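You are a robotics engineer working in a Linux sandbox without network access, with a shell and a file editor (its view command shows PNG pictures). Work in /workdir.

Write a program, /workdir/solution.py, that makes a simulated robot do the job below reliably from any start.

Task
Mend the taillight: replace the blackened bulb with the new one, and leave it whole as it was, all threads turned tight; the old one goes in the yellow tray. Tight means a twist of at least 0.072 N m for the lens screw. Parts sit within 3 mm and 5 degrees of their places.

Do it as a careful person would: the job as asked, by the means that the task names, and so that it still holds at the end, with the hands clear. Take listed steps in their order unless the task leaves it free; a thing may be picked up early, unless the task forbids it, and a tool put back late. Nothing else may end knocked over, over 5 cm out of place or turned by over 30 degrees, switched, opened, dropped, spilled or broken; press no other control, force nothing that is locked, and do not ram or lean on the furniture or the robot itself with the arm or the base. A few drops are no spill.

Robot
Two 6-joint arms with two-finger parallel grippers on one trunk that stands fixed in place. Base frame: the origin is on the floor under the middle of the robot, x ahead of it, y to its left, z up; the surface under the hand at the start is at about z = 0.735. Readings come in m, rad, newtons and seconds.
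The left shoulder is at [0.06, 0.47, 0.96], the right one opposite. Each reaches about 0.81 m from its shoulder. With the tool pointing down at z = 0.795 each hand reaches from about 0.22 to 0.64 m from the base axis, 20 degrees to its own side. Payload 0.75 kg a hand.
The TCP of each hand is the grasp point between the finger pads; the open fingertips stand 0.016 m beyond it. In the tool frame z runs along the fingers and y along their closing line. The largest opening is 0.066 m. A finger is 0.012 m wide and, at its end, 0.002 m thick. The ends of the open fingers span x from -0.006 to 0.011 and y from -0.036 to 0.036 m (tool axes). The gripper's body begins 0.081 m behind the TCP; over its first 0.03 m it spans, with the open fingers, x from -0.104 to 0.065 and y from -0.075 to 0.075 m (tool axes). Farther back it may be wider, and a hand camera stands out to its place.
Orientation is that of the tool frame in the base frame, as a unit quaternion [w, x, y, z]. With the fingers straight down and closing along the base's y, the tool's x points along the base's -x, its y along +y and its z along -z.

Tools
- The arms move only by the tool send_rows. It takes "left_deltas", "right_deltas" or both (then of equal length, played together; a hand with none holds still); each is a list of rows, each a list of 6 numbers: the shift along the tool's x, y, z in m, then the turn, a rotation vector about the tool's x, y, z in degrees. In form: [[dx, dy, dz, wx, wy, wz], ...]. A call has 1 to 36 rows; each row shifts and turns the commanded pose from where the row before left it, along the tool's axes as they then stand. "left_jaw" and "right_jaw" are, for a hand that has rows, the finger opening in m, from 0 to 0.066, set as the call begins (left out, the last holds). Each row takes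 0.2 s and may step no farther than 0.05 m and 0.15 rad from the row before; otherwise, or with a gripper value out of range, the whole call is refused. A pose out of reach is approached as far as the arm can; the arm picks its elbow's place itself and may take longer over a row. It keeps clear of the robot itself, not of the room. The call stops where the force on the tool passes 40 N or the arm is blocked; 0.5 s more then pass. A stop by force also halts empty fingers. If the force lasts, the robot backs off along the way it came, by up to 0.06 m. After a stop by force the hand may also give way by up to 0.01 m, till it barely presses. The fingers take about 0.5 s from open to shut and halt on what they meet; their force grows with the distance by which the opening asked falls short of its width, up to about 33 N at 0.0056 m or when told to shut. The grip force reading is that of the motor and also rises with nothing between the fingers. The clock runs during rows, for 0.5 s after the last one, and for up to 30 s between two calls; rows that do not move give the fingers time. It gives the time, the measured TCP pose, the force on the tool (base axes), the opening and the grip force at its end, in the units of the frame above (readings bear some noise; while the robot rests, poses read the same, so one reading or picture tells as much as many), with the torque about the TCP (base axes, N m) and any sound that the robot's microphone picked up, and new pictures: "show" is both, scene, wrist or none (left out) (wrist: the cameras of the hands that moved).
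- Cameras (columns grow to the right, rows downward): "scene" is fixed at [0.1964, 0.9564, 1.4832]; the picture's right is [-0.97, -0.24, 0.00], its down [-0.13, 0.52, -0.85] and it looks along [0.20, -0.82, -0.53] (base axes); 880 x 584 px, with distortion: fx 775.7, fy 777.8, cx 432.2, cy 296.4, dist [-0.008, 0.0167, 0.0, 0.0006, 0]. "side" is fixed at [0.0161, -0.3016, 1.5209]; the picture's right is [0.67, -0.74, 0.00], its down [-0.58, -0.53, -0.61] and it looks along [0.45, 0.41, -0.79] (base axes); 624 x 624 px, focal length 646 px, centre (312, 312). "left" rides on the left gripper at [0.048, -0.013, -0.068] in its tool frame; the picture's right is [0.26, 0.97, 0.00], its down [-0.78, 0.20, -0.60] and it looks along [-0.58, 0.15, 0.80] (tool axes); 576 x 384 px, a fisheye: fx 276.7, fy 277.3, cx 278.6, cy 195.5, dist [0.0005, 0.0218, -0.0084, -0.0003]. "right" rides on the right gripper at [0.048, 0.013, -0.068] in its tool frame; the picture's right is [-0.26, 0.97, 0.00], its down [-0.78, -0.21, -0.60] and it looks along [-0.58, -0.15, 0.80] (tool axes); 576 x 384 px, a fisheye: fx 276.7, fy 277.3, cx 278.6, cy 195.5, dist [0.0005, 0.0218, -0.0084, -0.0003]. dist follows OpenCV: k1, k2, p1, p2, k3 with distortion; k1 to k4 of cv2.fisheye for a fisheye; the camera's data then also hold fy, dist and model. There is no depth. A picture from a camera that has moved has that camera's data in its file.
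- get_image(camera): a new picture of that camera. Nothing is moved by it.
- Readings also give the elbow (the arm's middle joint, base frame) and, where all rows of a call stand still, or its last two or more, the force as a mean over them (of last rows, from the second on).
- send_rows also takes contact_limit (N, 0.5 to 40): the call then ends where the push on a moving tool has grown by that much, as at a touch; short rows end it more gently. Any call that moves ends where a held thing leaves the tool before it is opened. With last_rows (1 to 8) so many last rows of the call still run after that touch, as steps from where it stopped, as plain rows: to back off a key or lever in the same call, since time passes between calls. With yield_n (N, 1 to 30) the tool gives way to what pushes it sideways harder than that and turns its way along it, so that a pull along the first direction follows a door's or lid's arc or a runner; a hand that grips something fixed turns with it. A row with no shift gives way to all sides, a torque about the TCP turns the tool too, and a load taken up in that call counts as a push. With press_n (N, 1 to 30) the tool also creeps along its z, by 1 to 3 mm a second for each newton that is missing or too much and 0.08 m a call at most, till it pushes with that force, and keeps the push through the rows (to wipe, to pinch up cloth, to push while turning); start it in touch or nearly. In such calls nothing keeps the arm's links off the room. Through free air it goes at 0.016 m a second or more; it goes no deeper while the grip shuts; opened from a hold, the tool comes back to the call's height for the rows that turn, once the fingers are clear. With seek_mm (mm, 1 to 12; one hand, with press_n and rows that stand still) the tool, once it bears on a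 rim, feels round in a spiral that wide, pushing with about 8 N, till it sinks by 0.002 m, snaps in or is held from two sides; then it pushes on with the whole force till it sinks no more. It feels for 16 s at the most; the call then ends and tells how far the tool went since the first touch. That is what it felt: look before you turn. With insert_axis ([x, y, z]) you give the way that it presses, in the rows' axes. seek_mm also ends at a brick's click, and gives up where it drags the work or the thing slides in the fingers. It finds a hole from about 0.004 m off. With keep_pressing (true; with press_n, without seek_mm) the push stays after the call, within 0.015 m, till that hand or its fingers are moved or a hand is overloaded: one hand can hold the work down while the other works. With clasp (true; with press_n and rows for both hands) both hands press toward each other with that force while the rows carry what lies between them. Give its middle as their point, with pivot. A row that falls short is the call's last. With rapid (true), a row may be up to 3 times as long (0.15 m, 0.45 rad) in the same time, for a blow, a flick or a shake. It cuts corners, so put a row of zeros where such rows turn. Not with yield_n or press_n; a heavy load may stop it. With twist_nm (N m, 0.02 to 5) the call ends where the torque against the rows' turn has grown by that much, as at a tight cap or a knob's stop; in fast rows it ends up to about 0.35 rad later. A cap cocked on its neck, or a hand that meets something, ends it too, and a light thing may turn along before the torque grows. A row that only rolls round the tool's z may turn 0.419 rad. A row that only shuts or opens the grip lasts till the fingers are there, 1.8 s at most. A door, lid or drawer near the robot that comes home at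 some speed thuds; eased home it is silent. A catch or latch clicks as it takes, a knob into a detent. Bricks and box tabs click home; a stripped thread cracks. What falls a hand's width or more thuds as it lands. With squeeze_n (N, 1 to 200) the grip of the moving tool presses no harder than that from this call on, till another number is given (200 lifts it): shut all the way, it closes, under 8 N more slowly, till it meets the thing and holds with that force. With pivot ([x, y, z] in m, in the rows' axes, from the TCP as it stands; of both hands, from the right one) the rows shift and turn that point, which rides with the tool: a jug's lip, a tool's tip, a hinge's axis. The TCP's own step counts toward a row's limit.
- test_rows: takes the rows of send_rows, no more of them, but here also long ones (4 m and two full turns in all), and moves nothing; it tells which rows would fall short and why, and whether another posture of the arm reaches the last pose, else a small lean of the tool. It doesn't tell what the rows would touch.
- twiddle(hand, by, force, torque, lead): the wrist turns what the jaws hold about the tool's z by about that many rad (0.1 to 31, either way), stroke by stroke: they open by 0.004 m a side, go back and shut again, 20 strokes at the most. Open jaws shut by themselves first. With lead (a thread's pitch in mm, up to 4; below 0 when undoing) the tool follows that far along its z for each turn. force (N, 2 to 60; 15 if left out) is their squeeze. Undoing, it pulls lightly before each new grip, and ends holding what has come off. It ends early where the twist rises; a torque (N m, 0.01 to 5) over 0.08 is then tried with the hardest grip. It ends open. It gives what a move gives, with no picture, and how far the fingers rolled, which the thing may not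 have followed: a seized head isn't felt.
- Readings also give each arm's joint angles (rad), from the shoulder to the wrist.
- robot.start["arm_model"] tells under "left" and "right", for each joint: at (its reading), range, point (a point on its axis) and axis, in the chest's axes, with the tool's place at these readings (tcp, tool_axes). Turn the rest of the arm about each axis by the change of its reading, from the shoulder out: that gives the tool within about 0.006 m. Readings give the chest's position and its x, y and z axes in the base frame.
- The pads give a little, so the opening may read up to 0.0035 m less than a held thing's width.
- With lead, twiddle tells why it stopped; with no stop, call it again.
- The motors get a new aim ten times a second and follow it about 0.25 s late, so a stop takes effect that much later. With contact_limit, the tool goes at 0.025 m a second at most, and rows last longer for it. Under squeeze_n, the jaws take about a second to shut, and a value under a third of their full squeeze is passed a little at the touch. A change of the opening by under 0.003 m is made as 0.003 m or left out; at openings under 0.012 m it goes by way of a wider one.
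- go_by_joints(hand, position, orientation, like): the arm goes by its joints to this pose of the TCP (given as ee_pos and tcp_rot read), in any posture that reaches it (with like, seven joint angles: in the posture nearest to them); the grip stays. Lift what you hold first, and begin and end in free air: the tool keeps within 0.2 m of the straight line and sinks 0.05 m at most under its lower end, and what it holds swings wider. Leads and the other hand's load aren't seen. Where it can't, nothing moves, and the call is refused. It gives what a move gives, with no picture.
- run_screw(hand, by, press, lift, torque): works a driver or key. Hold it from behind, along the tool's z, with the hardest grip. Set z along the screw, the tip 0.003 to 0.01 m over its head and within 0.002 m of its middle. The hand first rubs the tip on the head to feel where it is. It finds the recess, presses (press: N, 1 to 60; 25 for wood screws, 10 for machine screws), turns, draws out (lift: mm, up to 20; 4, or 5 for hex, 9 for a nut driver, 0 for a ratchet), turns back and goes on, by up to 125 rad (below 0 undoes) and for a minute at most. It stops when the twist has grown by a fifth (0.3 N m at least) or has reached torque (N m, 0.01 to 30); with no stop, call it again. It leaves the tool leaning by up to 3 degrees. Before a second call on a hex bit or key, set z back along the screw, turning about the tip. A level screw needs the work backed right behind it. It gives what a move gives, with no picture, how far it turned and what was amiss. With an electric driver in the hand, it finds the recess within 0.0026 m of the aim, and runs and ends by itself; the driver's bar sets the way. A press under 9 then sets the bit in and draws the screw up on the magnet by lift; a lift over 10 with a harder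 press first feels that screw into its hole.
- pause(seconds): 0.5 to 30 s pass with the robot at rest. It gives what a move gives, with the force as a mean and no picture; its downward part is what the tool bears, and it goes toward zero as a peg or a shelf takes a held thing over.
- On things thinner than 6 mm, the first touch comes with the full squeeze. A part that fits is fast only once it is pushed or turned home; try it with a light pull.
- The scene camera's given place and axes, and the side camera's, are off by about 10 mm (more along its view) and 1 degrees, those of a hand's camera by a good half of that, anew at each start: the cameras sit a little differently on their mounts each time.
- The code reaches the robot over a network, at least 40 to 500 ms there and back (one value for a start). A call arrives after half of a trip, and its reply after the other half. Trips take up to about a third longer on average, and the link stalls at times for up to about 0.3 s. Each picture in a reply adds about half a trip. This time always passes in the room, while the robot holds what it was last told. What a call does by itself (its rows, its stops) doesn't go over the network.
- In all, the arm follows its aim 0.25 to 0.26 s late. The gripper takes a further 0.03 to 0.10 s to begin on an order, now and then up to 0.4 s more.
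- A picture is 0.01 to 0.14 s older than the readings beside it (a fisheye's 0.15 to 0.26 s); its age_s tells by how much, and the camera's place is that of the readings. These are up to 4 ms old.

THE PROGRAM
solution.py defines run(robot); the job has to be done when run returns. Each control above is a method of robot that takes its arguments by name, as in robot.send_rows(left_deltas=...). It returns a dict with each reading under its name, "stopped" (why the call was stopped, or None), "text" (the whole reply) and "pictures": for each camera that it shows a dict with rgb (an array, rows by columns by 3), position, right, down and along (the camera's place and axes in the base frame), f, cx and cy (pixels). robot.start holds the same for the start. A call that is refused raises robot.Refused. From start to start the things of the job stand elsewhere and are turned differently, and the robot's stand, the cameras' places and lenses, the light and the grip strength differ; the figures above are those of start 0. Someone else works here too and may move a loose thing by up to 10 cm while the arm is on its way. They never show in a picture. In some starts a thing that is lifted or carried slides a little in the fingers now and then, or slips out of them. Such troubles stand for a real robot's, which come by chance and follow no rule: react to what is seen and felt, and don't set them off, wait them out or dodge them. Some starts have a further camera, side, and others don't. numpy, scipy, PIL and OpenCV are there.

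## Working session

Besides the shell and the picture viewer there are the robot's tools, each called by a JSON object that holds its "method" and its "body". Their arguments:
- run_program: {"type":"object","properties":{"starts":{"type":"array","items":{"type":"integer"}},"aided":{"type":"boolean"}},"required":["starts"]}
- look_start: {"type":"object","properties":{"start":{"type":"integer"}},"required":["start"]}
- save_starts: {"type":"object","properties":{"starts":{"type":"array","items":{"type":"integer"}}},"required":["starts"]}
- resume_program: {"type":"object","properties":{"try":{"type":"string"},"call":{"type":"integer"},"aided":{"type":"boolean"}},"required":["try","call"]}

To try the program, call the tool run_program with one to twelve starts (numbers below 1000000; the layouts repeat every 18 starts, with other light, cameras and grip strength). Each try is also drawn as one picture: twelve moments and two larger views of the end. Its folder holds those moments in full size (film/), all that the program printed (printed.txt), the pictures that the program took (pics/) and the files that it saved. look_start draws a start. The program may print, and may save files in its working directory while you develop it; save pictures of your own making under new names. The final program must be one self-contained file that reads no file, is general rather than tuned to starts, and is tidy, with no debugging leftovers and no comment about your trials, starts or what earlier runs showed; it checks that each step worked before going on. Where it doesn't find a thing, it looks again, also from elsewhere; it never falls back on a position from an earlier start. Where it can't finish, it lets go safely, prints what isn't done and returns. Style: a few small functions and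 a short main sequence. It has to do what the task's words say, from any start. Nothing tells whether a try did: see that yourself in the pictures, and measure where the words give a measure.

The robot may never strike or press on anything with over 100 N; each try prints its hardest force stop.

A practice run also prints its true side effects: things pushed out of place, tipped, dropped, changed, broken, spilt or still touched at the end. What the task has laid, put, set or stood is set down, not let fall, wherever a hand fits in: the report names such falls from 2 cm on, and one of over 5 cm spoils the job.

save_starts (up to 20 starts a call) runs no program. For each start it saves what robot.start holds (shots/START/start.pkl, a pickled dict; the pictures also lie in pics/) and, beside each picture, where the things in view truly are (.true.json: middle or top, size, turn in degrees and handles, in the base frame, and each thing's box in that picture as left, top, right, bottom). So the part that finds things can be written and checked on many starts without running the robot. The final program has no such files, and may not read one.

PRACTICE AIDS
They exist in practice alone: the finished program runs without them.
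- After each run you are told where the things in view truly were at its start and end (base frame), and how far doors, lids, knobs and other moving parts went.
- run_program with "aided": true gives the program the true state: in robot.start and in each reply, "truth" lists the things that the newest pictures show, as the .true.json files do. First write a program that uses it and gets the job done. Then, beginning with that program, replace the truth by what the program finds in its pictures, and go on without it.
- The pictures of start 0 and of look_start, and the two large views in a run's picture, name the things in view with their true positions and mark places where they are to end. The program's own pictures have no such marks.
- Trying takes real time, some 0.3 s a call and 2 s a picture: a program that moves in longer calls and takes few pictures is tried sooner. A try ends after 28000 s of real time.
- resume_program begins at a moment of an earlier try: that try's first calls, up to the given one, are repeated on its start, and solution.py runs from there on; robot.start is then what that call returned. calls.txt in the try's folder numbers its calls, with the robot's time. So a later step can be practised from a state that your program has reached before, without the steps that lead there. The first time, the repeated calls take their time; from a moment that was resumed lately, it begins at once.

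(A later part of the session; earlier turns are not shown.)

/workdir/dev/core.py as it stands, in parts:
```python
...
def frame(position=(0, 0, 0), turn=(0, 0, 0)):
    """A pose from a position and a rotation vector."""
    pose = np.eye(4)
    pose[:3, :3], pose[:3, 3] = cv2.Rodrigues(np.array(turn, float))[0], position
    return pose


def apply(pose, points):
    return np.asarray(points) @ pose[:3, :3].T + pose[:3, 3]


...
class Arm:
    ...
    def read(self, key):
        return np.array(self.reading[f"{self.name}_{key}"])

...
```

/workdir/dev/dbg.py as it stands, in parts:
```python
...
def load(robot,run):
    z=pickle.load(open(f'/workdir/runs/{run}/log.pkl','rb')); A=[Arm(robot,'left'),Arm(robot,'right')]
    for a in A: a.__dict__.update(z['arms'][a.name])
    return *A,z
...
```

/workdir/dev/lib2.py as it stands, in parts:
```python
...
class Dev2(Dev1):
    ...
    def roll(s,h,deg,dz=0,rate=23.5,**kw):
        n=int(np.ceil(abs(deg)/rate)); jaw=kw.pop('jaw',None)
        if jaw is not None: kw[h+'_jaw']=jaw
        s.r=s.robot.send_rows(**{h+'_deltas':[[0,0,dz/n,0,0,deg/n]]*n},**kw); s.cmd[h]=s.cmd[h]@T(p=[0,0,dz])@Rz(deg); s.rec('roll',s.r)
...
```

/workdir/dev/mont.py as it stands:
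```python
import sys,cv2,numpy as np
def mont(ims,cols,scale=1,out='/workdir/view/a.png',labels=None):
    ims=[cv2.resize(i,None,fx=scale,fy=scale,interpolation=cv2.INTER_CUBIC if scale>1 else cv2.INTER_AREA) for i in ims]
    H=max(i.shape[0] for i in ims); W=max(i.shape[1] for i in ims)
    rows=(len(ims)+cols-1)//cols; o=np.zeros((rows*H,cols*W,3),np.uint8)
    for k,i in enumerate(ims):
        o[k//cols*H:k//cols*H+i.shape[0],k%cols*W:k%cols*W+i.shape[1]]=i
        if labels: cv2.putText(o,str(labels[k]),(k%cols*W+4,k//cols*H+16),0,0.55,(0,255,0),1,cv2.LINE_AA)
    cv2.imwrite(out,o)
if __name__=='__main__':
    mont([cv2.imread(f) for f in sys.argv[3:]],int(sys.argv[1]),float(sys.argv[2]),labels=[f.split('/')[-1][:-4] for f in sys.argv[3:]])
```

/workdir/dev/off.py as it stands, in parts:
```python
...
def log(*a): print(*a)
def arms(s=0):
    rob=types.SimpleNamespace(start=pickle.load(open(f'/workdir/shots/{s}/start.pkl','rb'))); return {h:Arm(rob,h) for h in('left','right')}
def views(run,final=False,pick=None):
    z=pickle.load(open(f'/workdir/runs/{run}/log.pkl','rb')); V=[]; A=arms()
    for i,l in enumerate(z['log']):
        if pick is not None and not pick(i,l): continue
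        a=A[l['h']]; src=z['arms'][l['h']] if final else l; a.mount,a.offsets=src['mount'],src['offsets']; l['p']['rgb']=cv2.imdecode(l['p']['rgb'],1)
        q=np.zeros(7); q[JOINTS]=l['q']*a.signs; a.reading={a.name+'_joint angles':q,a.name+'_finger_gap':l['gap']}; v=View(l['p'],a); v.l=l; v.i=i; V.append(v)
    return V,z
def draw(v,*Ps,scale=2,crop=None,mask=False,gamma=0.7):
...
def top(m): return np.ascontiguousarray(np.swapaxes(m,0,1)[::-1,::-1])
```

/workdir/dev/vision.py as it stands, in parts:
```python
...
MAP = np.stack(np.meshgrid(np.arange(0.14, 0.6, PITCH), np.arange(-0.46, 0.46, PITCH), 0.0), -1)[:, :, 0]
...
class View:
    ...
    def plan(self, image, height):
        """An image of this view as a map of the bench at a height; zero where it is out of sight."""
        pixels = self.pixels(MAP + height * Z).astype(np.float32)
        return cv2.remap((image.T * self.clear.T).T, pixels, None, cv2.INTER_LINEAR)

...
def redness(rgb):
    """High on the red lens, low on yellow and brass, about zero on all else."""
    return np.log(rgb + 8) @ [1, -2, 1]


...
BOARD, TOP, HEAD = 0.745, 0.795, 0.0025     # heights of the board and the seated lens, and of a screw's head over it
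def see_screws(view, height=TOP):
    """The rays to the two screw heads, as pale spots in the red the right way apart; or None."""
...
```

View /workdir/view/a.png

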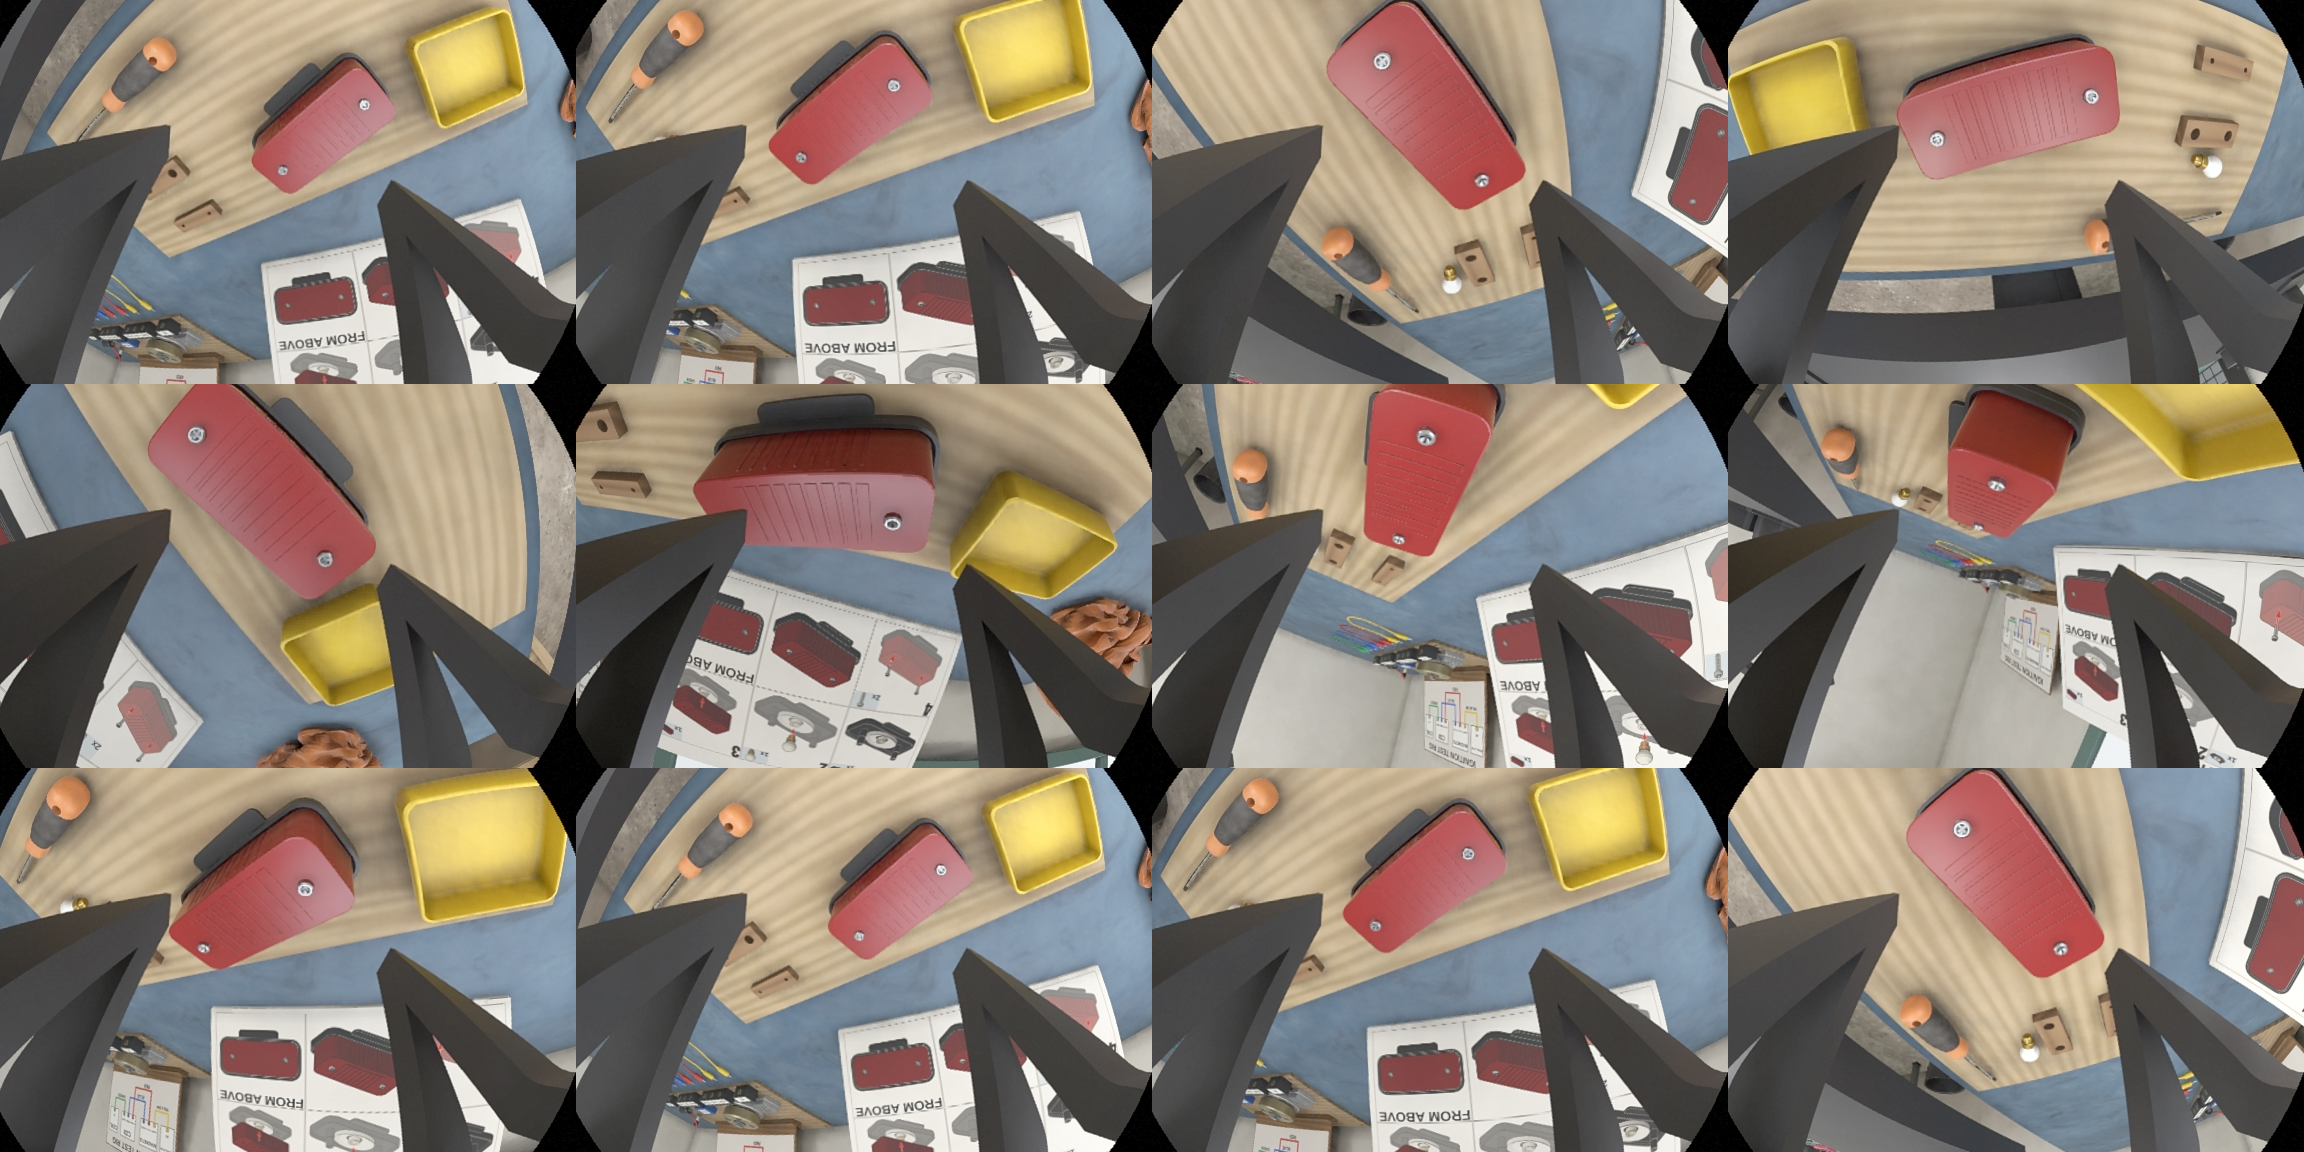

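```bash
cd /workdir/dev; cat ../runs/035_start1/printed.txt | cut -c1-260; cat > c1.py <<'E'
from off import *
def dbg(view,height=TOP):
    image = redness(view.rgb)
    red = gaussian_filter(view.plan(image, height), 0.7)
    ring = [np.roll(red, np.int32(np.round(5.5 * np.array([np.cos(a), np.sin(a)]))), (0, 1)) for a in np.arange(12) * 0.5236]
    spot = np.sort(ring, axis=0)[1] - np.maximum(red, 0)
    found = (spot > 0.05) & (spot == maximum_filter(spot, 9))
    return np.c_[MAP[found][:,:2],spot[found]]
ims=[]
for s in (1,13,16,3,2,5):
    V,z=views(f'035_start{s}',pick=lambda i,l:l['gap']>0.06 and l['tag']=='calibrate')
    for v in V[:8]+V[-8:]:
        if see_screws(v) is None:
            d=dbg(v); d=d[np.argsort(-d[:,2])][:3]; print(s,v.i,d.round(3).tolist(), round(norm(d[0,:2]-d[1,:2]),3) if len(d)>1 else ''); ims.append(draw(v,scale=1,mask=True))
mont(ims[:30],6,0.6)
E
python3 c1.py
```

```text
 r t 2.2 [ 0.2184 -0.3803  0.9989] w 0.02 F [2.6 2.8 2.8] Mz -0.04 gap 0.0661 0.0  
[-0.0051 -0.0136  0.0024  0.002  -0.0063 -0.0061]
TROUBLE the left arm's pictures do not agree
1 7 [[0.413, 0.112, 0.834], [0.424, 0.005, 0.72]] 0.107
1 8 [[0.416, 0.097, 0.415]] 
1 10 [[0.383, 0.121, 0.879], [0.394, 0.046, 0.126]] 0.076
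1 31 [[0.413, 0.112, 0.811], [0.424, 0.007, 0.725], [0.538, 0.446, 0.055]] 0.106
1 32 [[0.418, 0.094, 0.407]] 
1 34 [[0.383, 0.119, 0.784], [0.394, 0.043, 0.07]] 0.077
1 35 [[0.418, -0.007, 0.846], [0.409, 0.098, 0.506]] 0.105
13 3 [[0.395, -0.031, 0.945], [0.371, 0.071, 0.571], [0.407, -0.007, 0.056]] 0.105
13 6 [[0.379, 0.08, 0.616], [0.404, -0.022, 0.505]] 0.105
13 7 [[0.383, 0.076, 0.424], [0.326, 0.016, 0.054]] 0.083
13 8 [[0.38, 0.065, 1.063], [0.278, 0.422, 0.704], [0.41, -0.044, 0.678]] 0.371
13 9 [[0.386, 0.055, 0.495], [0.368, -0.007, 0.06]] 0.064
13 10 [[0.407, -0.034, 0.841], [0.382, 0.07, 0.556], [0.383, -0.017, 0.059]] 0.107
13 35 [[0.397, 0.007, 0.515], [0.343, 0.001, 0.059]] 0.054
13 37 [[0.409, -0.005, 0.413], [0.383, 0.079, 0.096], [0.389, -0.061, 0.067]] 0.088
13 38 [[0.403, 0.008, 0.415], [0.361, 0.035, 0.148]] 0.05
16 12 [[0.338, 0.05, 0.404]] 
16 14 [[0.314, 0.067, 0.886], [0.311, -0.013, 0.102]] 0.08
16 30 [[0.353, -0.014, 0.577], [0.35, 0.098, 0.119], [0.143, 0.008, 0.065]] 0.113
3 8 [[0.439, -0.052, 0.453], [0.397, -0.094, 0.08], [0.449, -0.143, 0.052]] 0.059
3 10 [[0.436, -0.082, 0.524], [0.425, -0.035, 0.096], [0.424, -0.026, 0.081]] 0.048
3 24 [[0.433, -0.134, 0.521]] 
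3 26 [[0.424, -0.175, 0.305], [0.46, -0.011, 0.077], [0.443, -0.023, 0.07]] 0.167
3 27 [[0.44, -0.142, 0.374], [0.445, -0.046, 0.069]] 0.096
2 8 [[0.403, 0.098, 0.504], [0.466, 0.353, 0.051]] 0.263
2 24 [[0.391, 0.016, 0.5]] 
2 26 [[0.389, -0.02, 0.724], [0.466, 0.175, 0.064], [0.425, 0.125, 0.054]] 0.209
5 16 [[0.304, 0.013, 0.778], [0.292, 0.031, 0.21], [0.326, -0.068, 0.075]] 0.022
5 30 [[0.358, -0.071, 0.485], [0.307, -0.062, 0.059], [0.28, -0.02, 0.055]] 0.052
5 32 [[0.332, -0.073, 0.742], [0.305, -0.001, 0.129], [0.403, 0.127, 0.072]] 0.077
```

View /workdir/view/a.png

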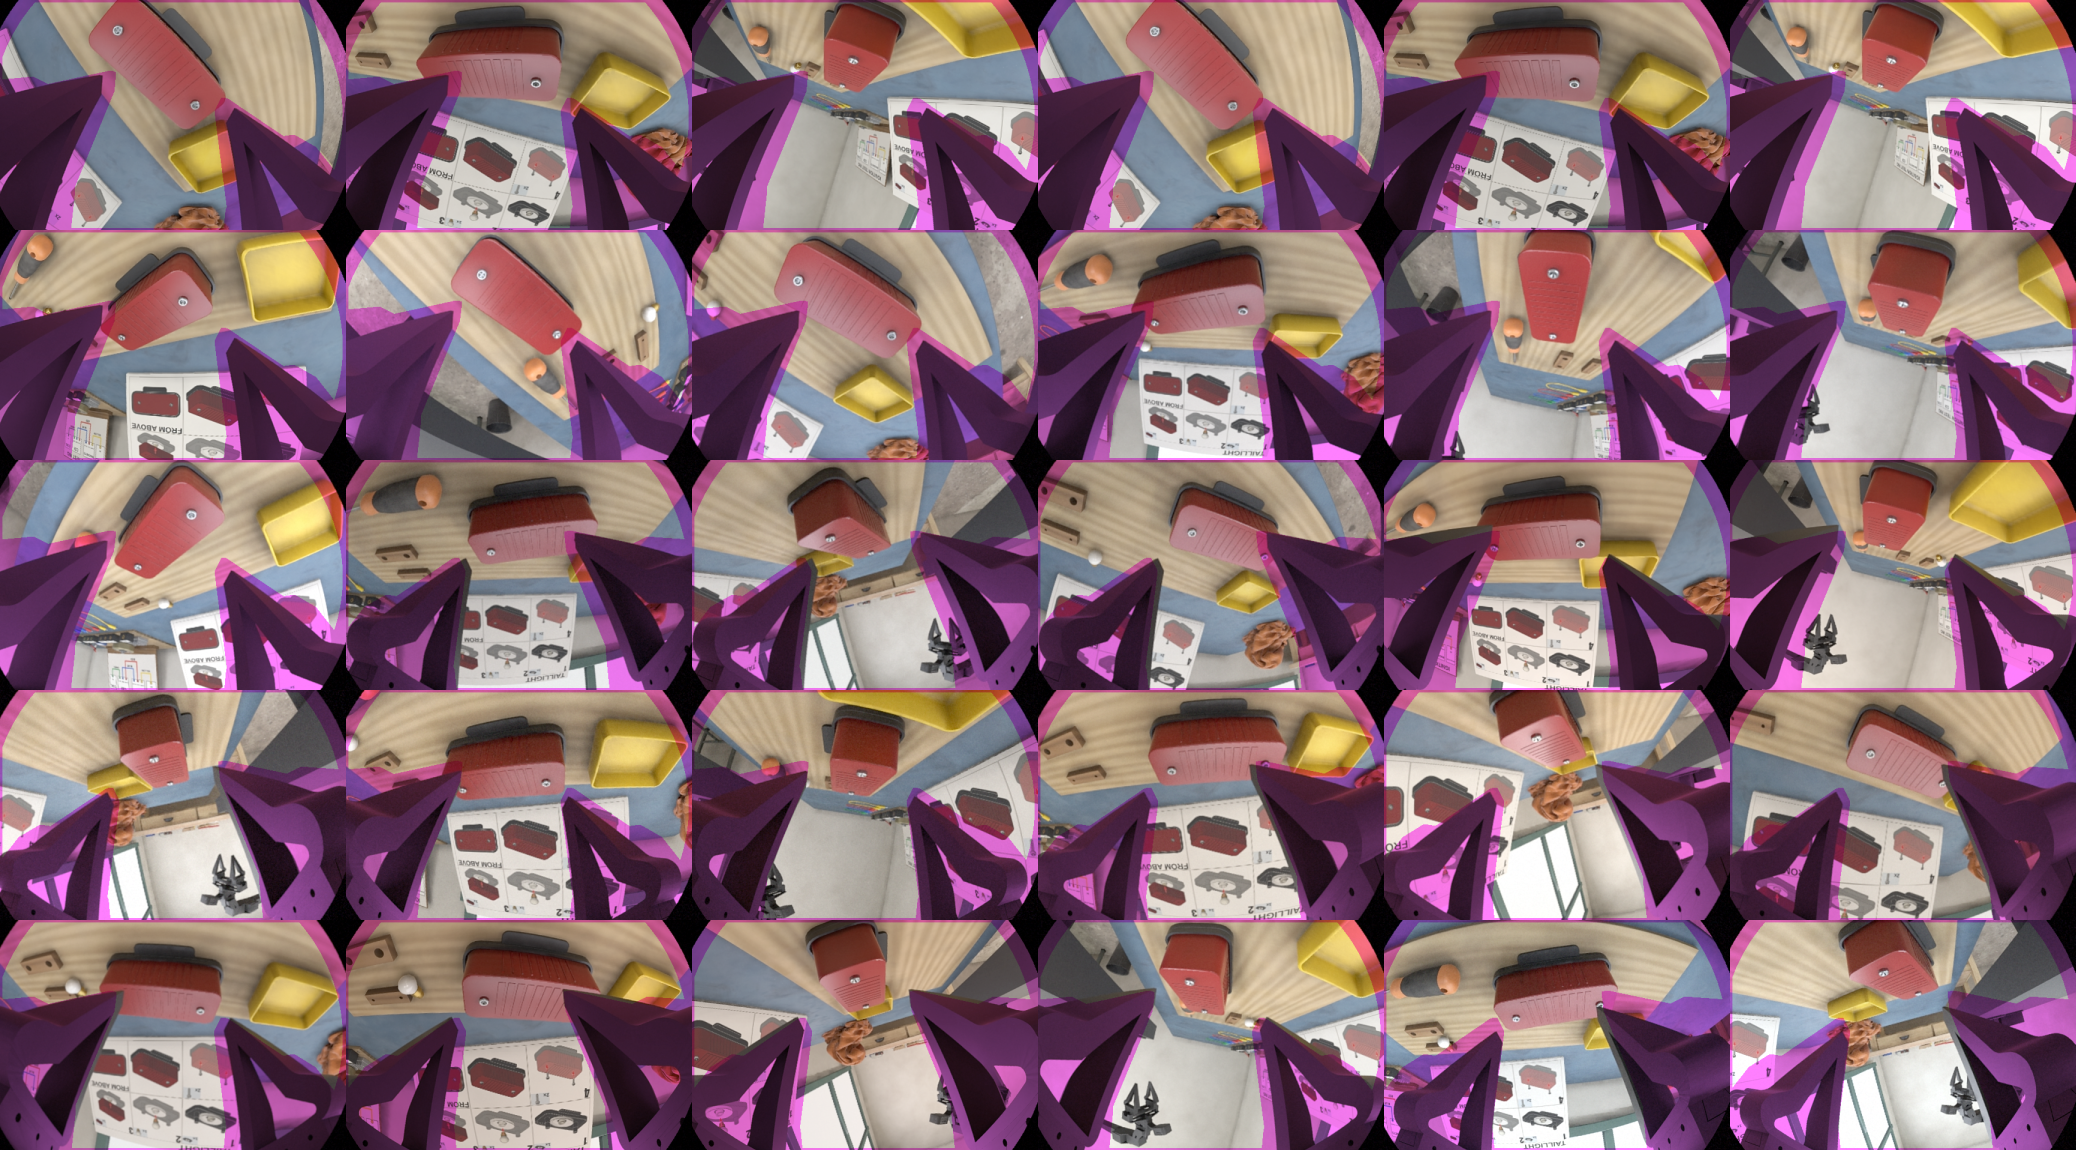

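```bash
cd /workdir/dev; cat > c2.py <<'E'
from off import *
import re
A=arms()
for s in (2,3,5,7,9,11,13,14,15,16,17):
    t=open(f'../runs/035_start{s}/printed.txt').read()
    P={}
    for l in t.split('\n'):
        if l.startswith('calibrate'):
            m=re.findall(r'\[([^\]]*)\]',l); P[l.split()[1]]=(np.array(m[-1].split(),float),float(l.split()[-1]))
    z=pickle.load(open(f'../runs/035_start{s}/log.pkl','rb'))
    tr=[t for l in z['log'] for t in l['truth'] if t['name'] in('lens','red lens') or 'lens'==t['name'][-4:]][0]
    def seen(h,w): sh=A[h].shoulder; return apply(frame(sh)@frame(turn=w*Z),np.r_[P[h][0],sh[2]]-sh)[:2]
    w=least_squares(lambda w:seen('left',w[0])-seen('right',w[1]),[0,0]).x
    print(s,np.degrees(w).round(2),'pos err mm',((seen('left',w[0])-tr['centre'][:2])*1e3).round(1),'yaw',round(P['left'][1]+np.degrees(w[0]),2),round(P['right'][1]+np.degrees(w[1]),2),tr.get('yaw'))
print(sorted({t['name'] for l in z['log'] for t in l['truth']}))
E
python3 c2.py; cat t3.py; cat plan.py | head -40
```

```text
2 [-0.09 -1.77] pos err mm [ 1.2 -4.5] yaw -93.71 -93.85 -93.0
3 [-0.64 -1.57] pos err mm [-3.8 -4.8] yaw -90.27 -91.44 -90.0
5 [ 0.43 -1.99] pos err mm [ 6.9 -0.8] yaw -73.21 -74.47 -74.0
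7 [-0.14  1.27] pos err mm [-1.5 -2.8] yaw -126.18 -125.15 -125.0
9 [ 1.7  -1.31] pos err mm [ 5.1 -5.4] yaw -88.98 -87.54 -87.0
11 [-0.44  0.24] pos err mm [-0.6  0.3] yaw -68.68 -68.98 -68.0
13 [-0.57  0.13] pos err mm [-5.4 -0.6] yaw -72.45 -72.21 -73.0
14 [0.14 0.85] pos err mm [ 3.6 -0.8] yaw -134.1 -133.13 -133.0
15 [ 0.01 -1.35] pos err mm [ 0.6 -2.4] yaw -67.32 -66.92 -67.0
16 [1.43 1.35] pos err mm [ 2.1 -0.6] yaw -87.87 -87.42 -88.0
17 [-0.13  0.62] pos err mm [ 3.9 -3.3] yaw -83.22 -83.59 -84.0
['lens screw', 'new bulb', 'orange cross screwdriver', 'orange work shirt', 'red tail lens', 'taillight body', 'taillight leaflet', 'taillight parts board', 'yellow patch lead', 'yellow plug', 'yellow tray']
def run(robot):
    L,R,z=load(robot,'023_start6'); park={L:down([0.25,0.35,1.0]),R:down([0.25,-0.35,1.0])}
    things(R); W=true_pose(R.reading['truth']); W=undo(R,W,0.046)
    yaw=yaw_of(W)+np.pi; R.move(over(W,[0,0,0.08],yaw),jaw=0.066); W=track(R,W,0.02); R.reach(over(W,[0,0,0.035],yaw)); W=track(R,W,0.006)
    R.reach(over(W,[0,0,-0.004],yaw)); R.look(); R.grip(0,15,5); st(R); R.look()
    for dz in(0.012,0.012,0.012,0.03): R.move(frame(dz*Z)@R.aim); print(things(R,'lens','body'))
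    R.move(frame([0.07,-0.2,0.03])@R.aim); R.look(); B=true_pose(robot.get_image(camera='scene')['truth'],'taillight body',0.795); B=frame([0.003,0.018,-0.002],[0.075,0.075,0.05])@frame(-B[:3,3])@B; B[:3,3]+=true_pose(robot.get_image(camera='scene')['truth'],'taillight body',0.795)[:3,3]
    L.move(over(B,[0,0,0.12]),jaw=0.066); L.look(); L.reach(over(B,[0,0,0.06]))
    for w in(-2.5,-1.5,-0.5,0.5,1.5,2.5): L.roll_to(w); L.look()
    L.reach(over(B,[0,0,0.025]))
    for w in(2.5,1,-0.5,-2): L.roll_to(w); L.look()
    print(things(L,'bulb','body')); save([L,R],W=W,B=B)
import json,glob,cv2,numpy as np
from mont import mont
def things(s):
    T={}
    for f in sorted(glob.glob(f'/workdir/shots/{s}/pics/*.true.json')):
        for t in json.load(open(f))['things']:
            if 'centre' in t: T[t['name']+(str(t['centre']) if 'plug' in t['name'] or 'lead' in t['name'] else '')]=t
    return T
if __name__=='__main__':
  I=[]
  for s in range(18):
    im=np.full((250,400,3),255,np.uint8); px=lambda p:np.int32(np.c_[(0.45-np.array(p)[...,1].ravel())*450,(0.66-np.array(p)[...,0].ravel())*450])
    for n,t in things(s).items():
        if 'size' not in t or 'yaw' not in t: continue
        a=np.radians(t['yaw']); R=np.array([[np.cos(a),-np.sin(a)],[np.sin(a),np.cos(a)]]); h=np.array(t['size'][:2])/2
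        if 'new bulb' in n: h=np.array([.014,.014])
        c={'red':(0,0,255),'yel':(0,200,200),'new':(255,0,0),'ora':(0,128,255)}.get(n[:3],(90,90,90))
        cv2.polylines(im,[px(t['centre'][:2]+(h*[[1,1],[1,-1],[-1,-1],[-1,1]])@R.T)],True,c,1)
    cv2.circle(im,tuple(px([0.06,0.47])[0].tolist()),int(0.54*450),(0,160,0)); cv2.circle(im,tuple(px([0.06,-0.47])[0].tolist()),int(0.54*450),(200,0,200)); cv2.circle(im,tuple(px([0.06,-0.47])[0].tolist()),int(0.68*450),(255,180,255))
    I.append(im)
  mont(I,4,1,labels=list(range(18)))
```

```bash
cd /workdir/dev; cat h.py; cat t5.py | head -40; python3 plan.py
```

```text
def over(thing,offset,yaw=0):
    return thing@down(offset,yaw-yaw_of(thing))
def calibrate(a,where):
    a.move(down(where)); shots=[]
    for gap in(0.066,0.03):
        a.grip(gap,rows=2); shots.append((a.look(),float(a.read('finger_gap'))))
    a.mount,q=fit_mount(MOUNTS[a.name],shots); print('cal',q,(a.mount[:3,3]-MOUNTS[a.name][:3,3])*1e3)
def track(a,S,W,w,rough=False):
    v=a.look(); W,q=fit([v],S,search(v,S,W,w,0.105 if w>0.01 else 0.035),*((0.3,0.05) if rough else ())); t=np.degrees(W[:2,2]); z=W[2,3]; W=a.level(W,0.795); print('track',round(q,2),W[:2,3],'%.1f'%np.degrees(yaw_of(W)),t,'%.4f'%z); return W
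def tilted(p,az,tilt): return down(p,az)@frame(turn=-tilt*Y)
def run(robot):
    A=[Arm(robot,'left'),Arm(robot,'right')]; W=true_pose(sum([robot.get_image(camera=c)['truth'] for c in('scene','left','right')],[])); p=W[:3,3]
    for a,s in zip(A,(1,-1)): a.move(down([0.25,0.35*s,1.0]))
    for a,s in zip(A,(1,-1)):
        calibrate(a,[0.24,0.11*s,0.88]); a.grip(0.066); az=np.arctan2(*(p-a.shoulder)[1::-1])
        for daz,tilt,roll,back,up in((0,0.1,0,0.0,0.1),(0,0.1,1.5,0.0,0.06),(0,0.1,-1.5,0.02,0.1),(0,0.1,2.7,0,0.08),(0,-0.3,0,0.1,0.12),(0,0.5,0,0.03,0.1),(0.6,0.5,0,0.04,0.08),(-0.6,0.5,0,0.04,0.08),(-0.55*s,0.9,0,0.03,0.07),(0,0.9,0,0.05,0.1),(0,0.8,2.5,0.08,0.08),(0,0.2,0,0.05,0.2)):
            T=tilted(p+up*Z-back*np.array([np.cos(az+daz),np.sin(az+daz),0]),az+daz,tilt)@frame(turn=roll*Z)
            if a.stretch(T)>0.59 or abs(a.wrist(T))>2.9: print('skip',a.stretch(T),a.wrist(T)); continue
            ok=a.reach(T,0.004,0.004,2); a.look(); LOG[-1]['q']=a.read('joint angles')[JOINTS]; print(ok,end=' ')
        a.move(down([0.25,0.35*s,1.0]))
    save(A,W=W,start={k:v for k,v in robot.start.items() if k!='pictures'})
```

View /workdir/view/a.png

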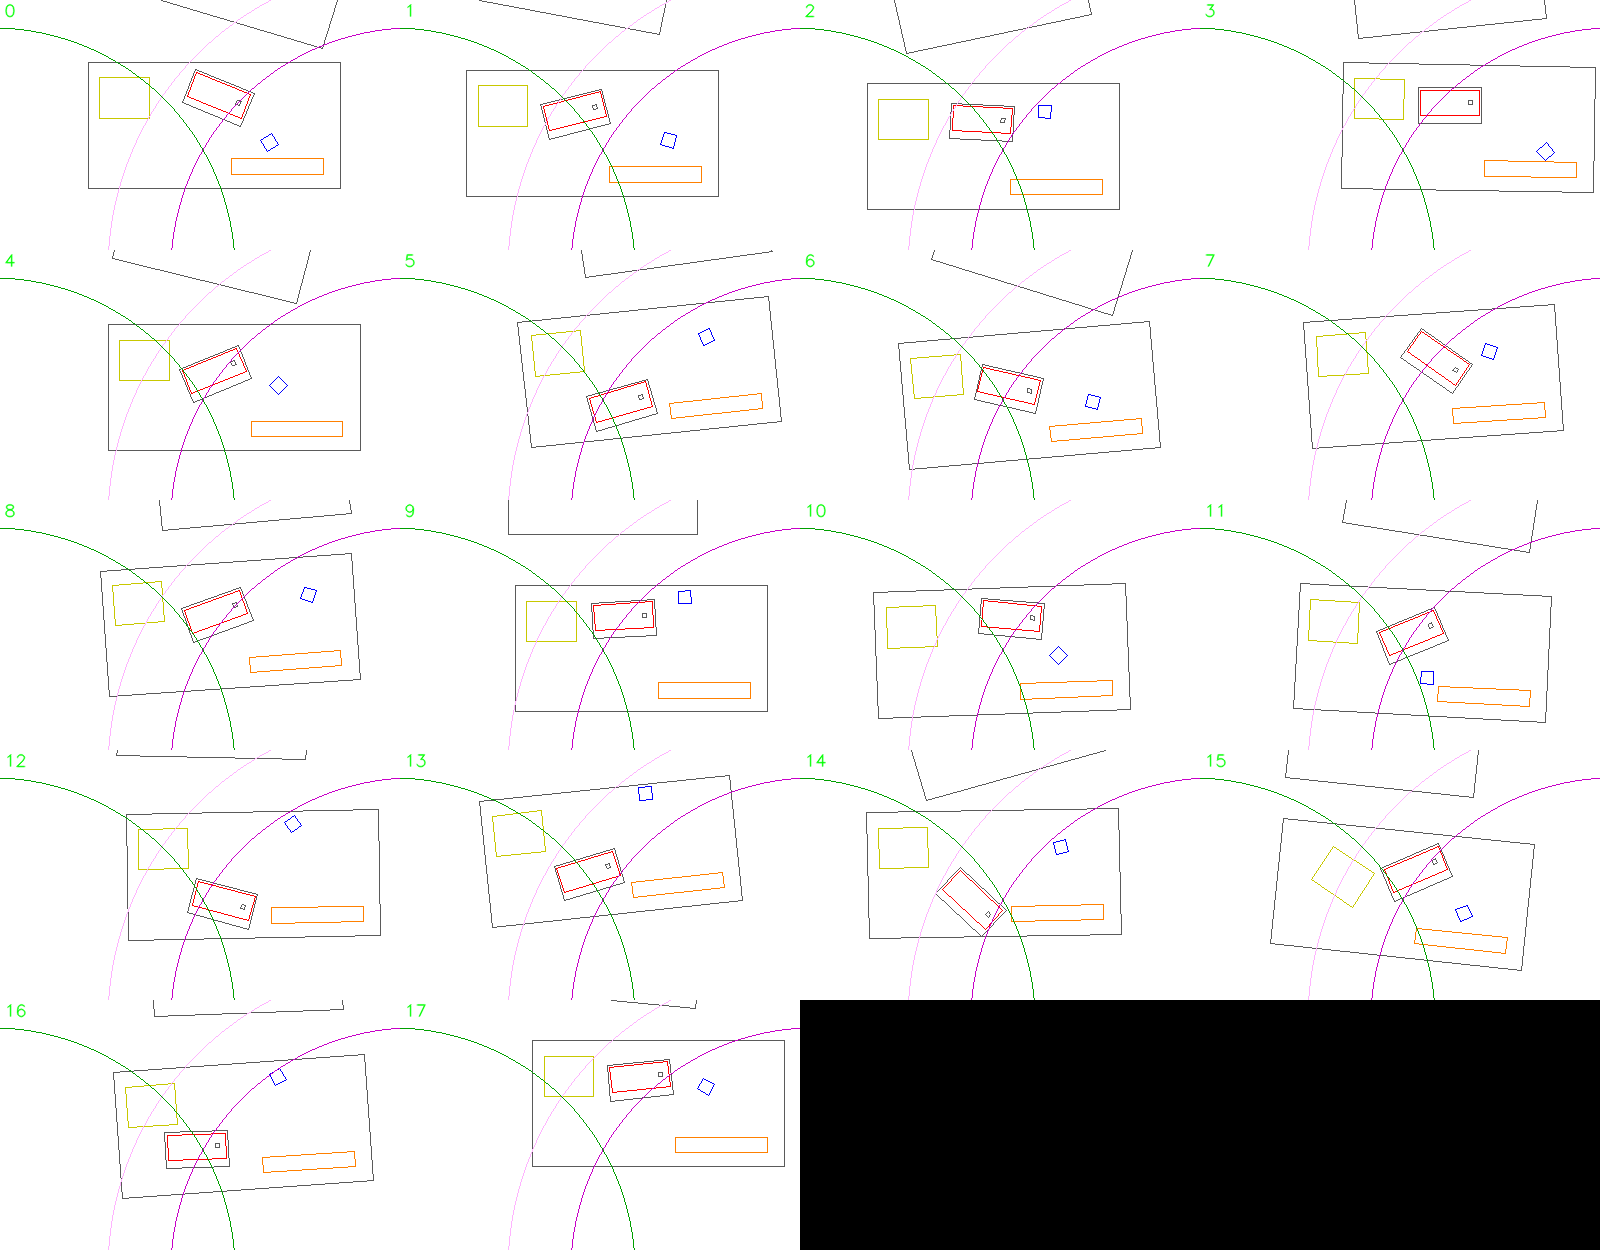

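```bash
cd /workdir/dev; cat > c3.py <<'E'
from off import *
ims=[]
for s in (2,5,13,15):
    V,z=views(f'035_start{s}',final=True,pick=lambda i,l:l['tag']=='vantages' and l['offsets'].any())
    print([(v.i,v.l['h']) for v in V])
    for v in V[:3]+V[-2:]:
        m=v.plan(v.rgb,BOARD); ims.append(top(np.uint8(255*(m[...,::-1]/255).clip(0,1)**0.7)))
        w=v.plan(np.log(v.rgb+8)@[1,0,-1],BOARD)
        ims.append(top(cv2.applyColorMap(np.uint8(np.clip(w*120+128,0,255)),cv2.COLORMAP_TURBO)))
ims=[np.vstack(ims[k:k+2]) for k in range(0,len(ims),2)]
mont(ims,5,0.62)
E
python3 c3.py
```

```text
[(12, 'left'), (13, 'left'), (14, 'left'), (15, 'left'), (28, 'right'), (29, 'right'), (30, 'right')]
[(18, 'left'), (19, 'left'), (20, 'left'), (21, 'left'), (34, 'right'), (35, 'right'), (36, 'right')]
[(23, 'left'), (24, 'left'), (25, 'left'), (26, 'left'), (39, 'right'), (40, 'right'), (41, 'right')]
[(12, 'left'), (13, 'left'), (14, 'left'), (15, 'left'), (28, 'right'), (29, 'right'), (30, 'right')]
```

View /workdir/view/a.png

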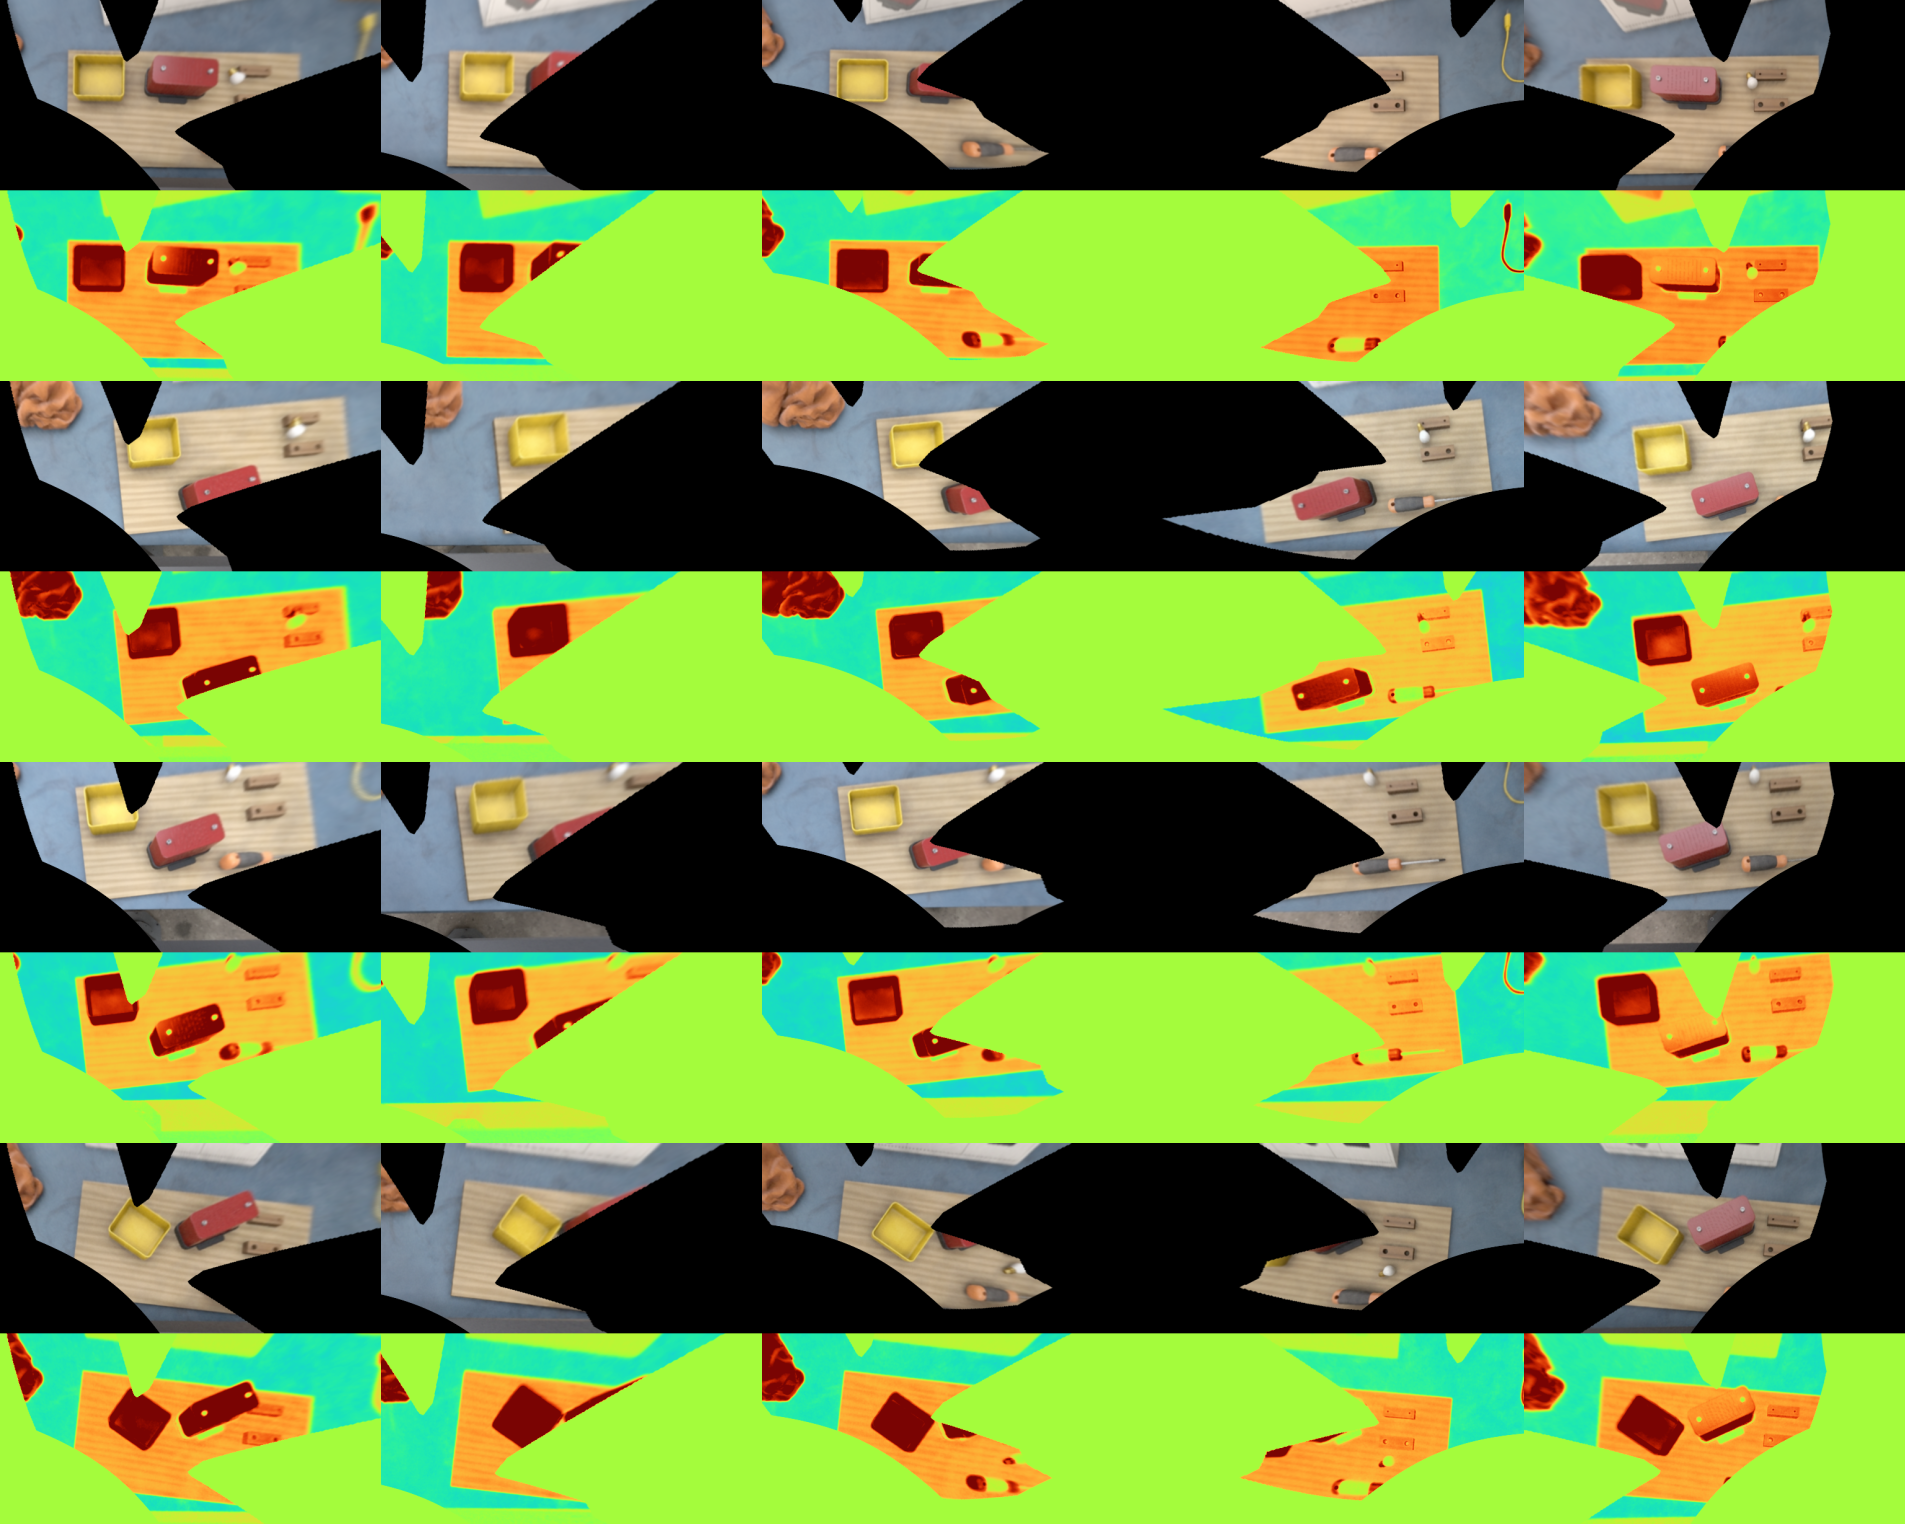

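```bash
cd /workdir/dev; cat > c4.py <<'E'
from off import *
ims=[];red=[]
for s in (2,3,5,7,9,11,13,14,15,16,17):
    V,z=views(f'035_start{s}',final=True,pick=lambda i,l:l['tag']=='run')
    b=[t for l in z['log'] for t in l['truth'] if t['name']=='new bulb'][-1]
    if s in(2,5): print(b)
    for v in V:
        c=(np.array(b['centre']),(300,260)); ims.append(draw(v,scale=4,crop=c,gamma=0.9))
        v.l['p']['rgb']=cv2.applyColorMap(np.uint8(np.clip(redness(v.rgb)*150+160,0,255)),cv2.COLORMAP_TURBO)[...,::-1]; red.append(draw(v,scale=4,crop=c,gamma=1))
mont(ims+red[:10],8,0.8)
E
python3 c4.py
```

```text
{'name': 'new bulb', 'centre': [0.412, -0.094, 0.754], 'size': [0.023, 0.023, 0.039], 'yaw': 89.0, 'tilt': 78, 'foot_top_z': [0.735, 0.774]}
{'name': 'new bulb', 'centre': [0.467, -0.231, 0.759], 'size': [0.023, 0.023, 0.039], 'yaw': -157.0, 'tilt': 105, 'foot_top_z': [0.742, 0.775]}
```

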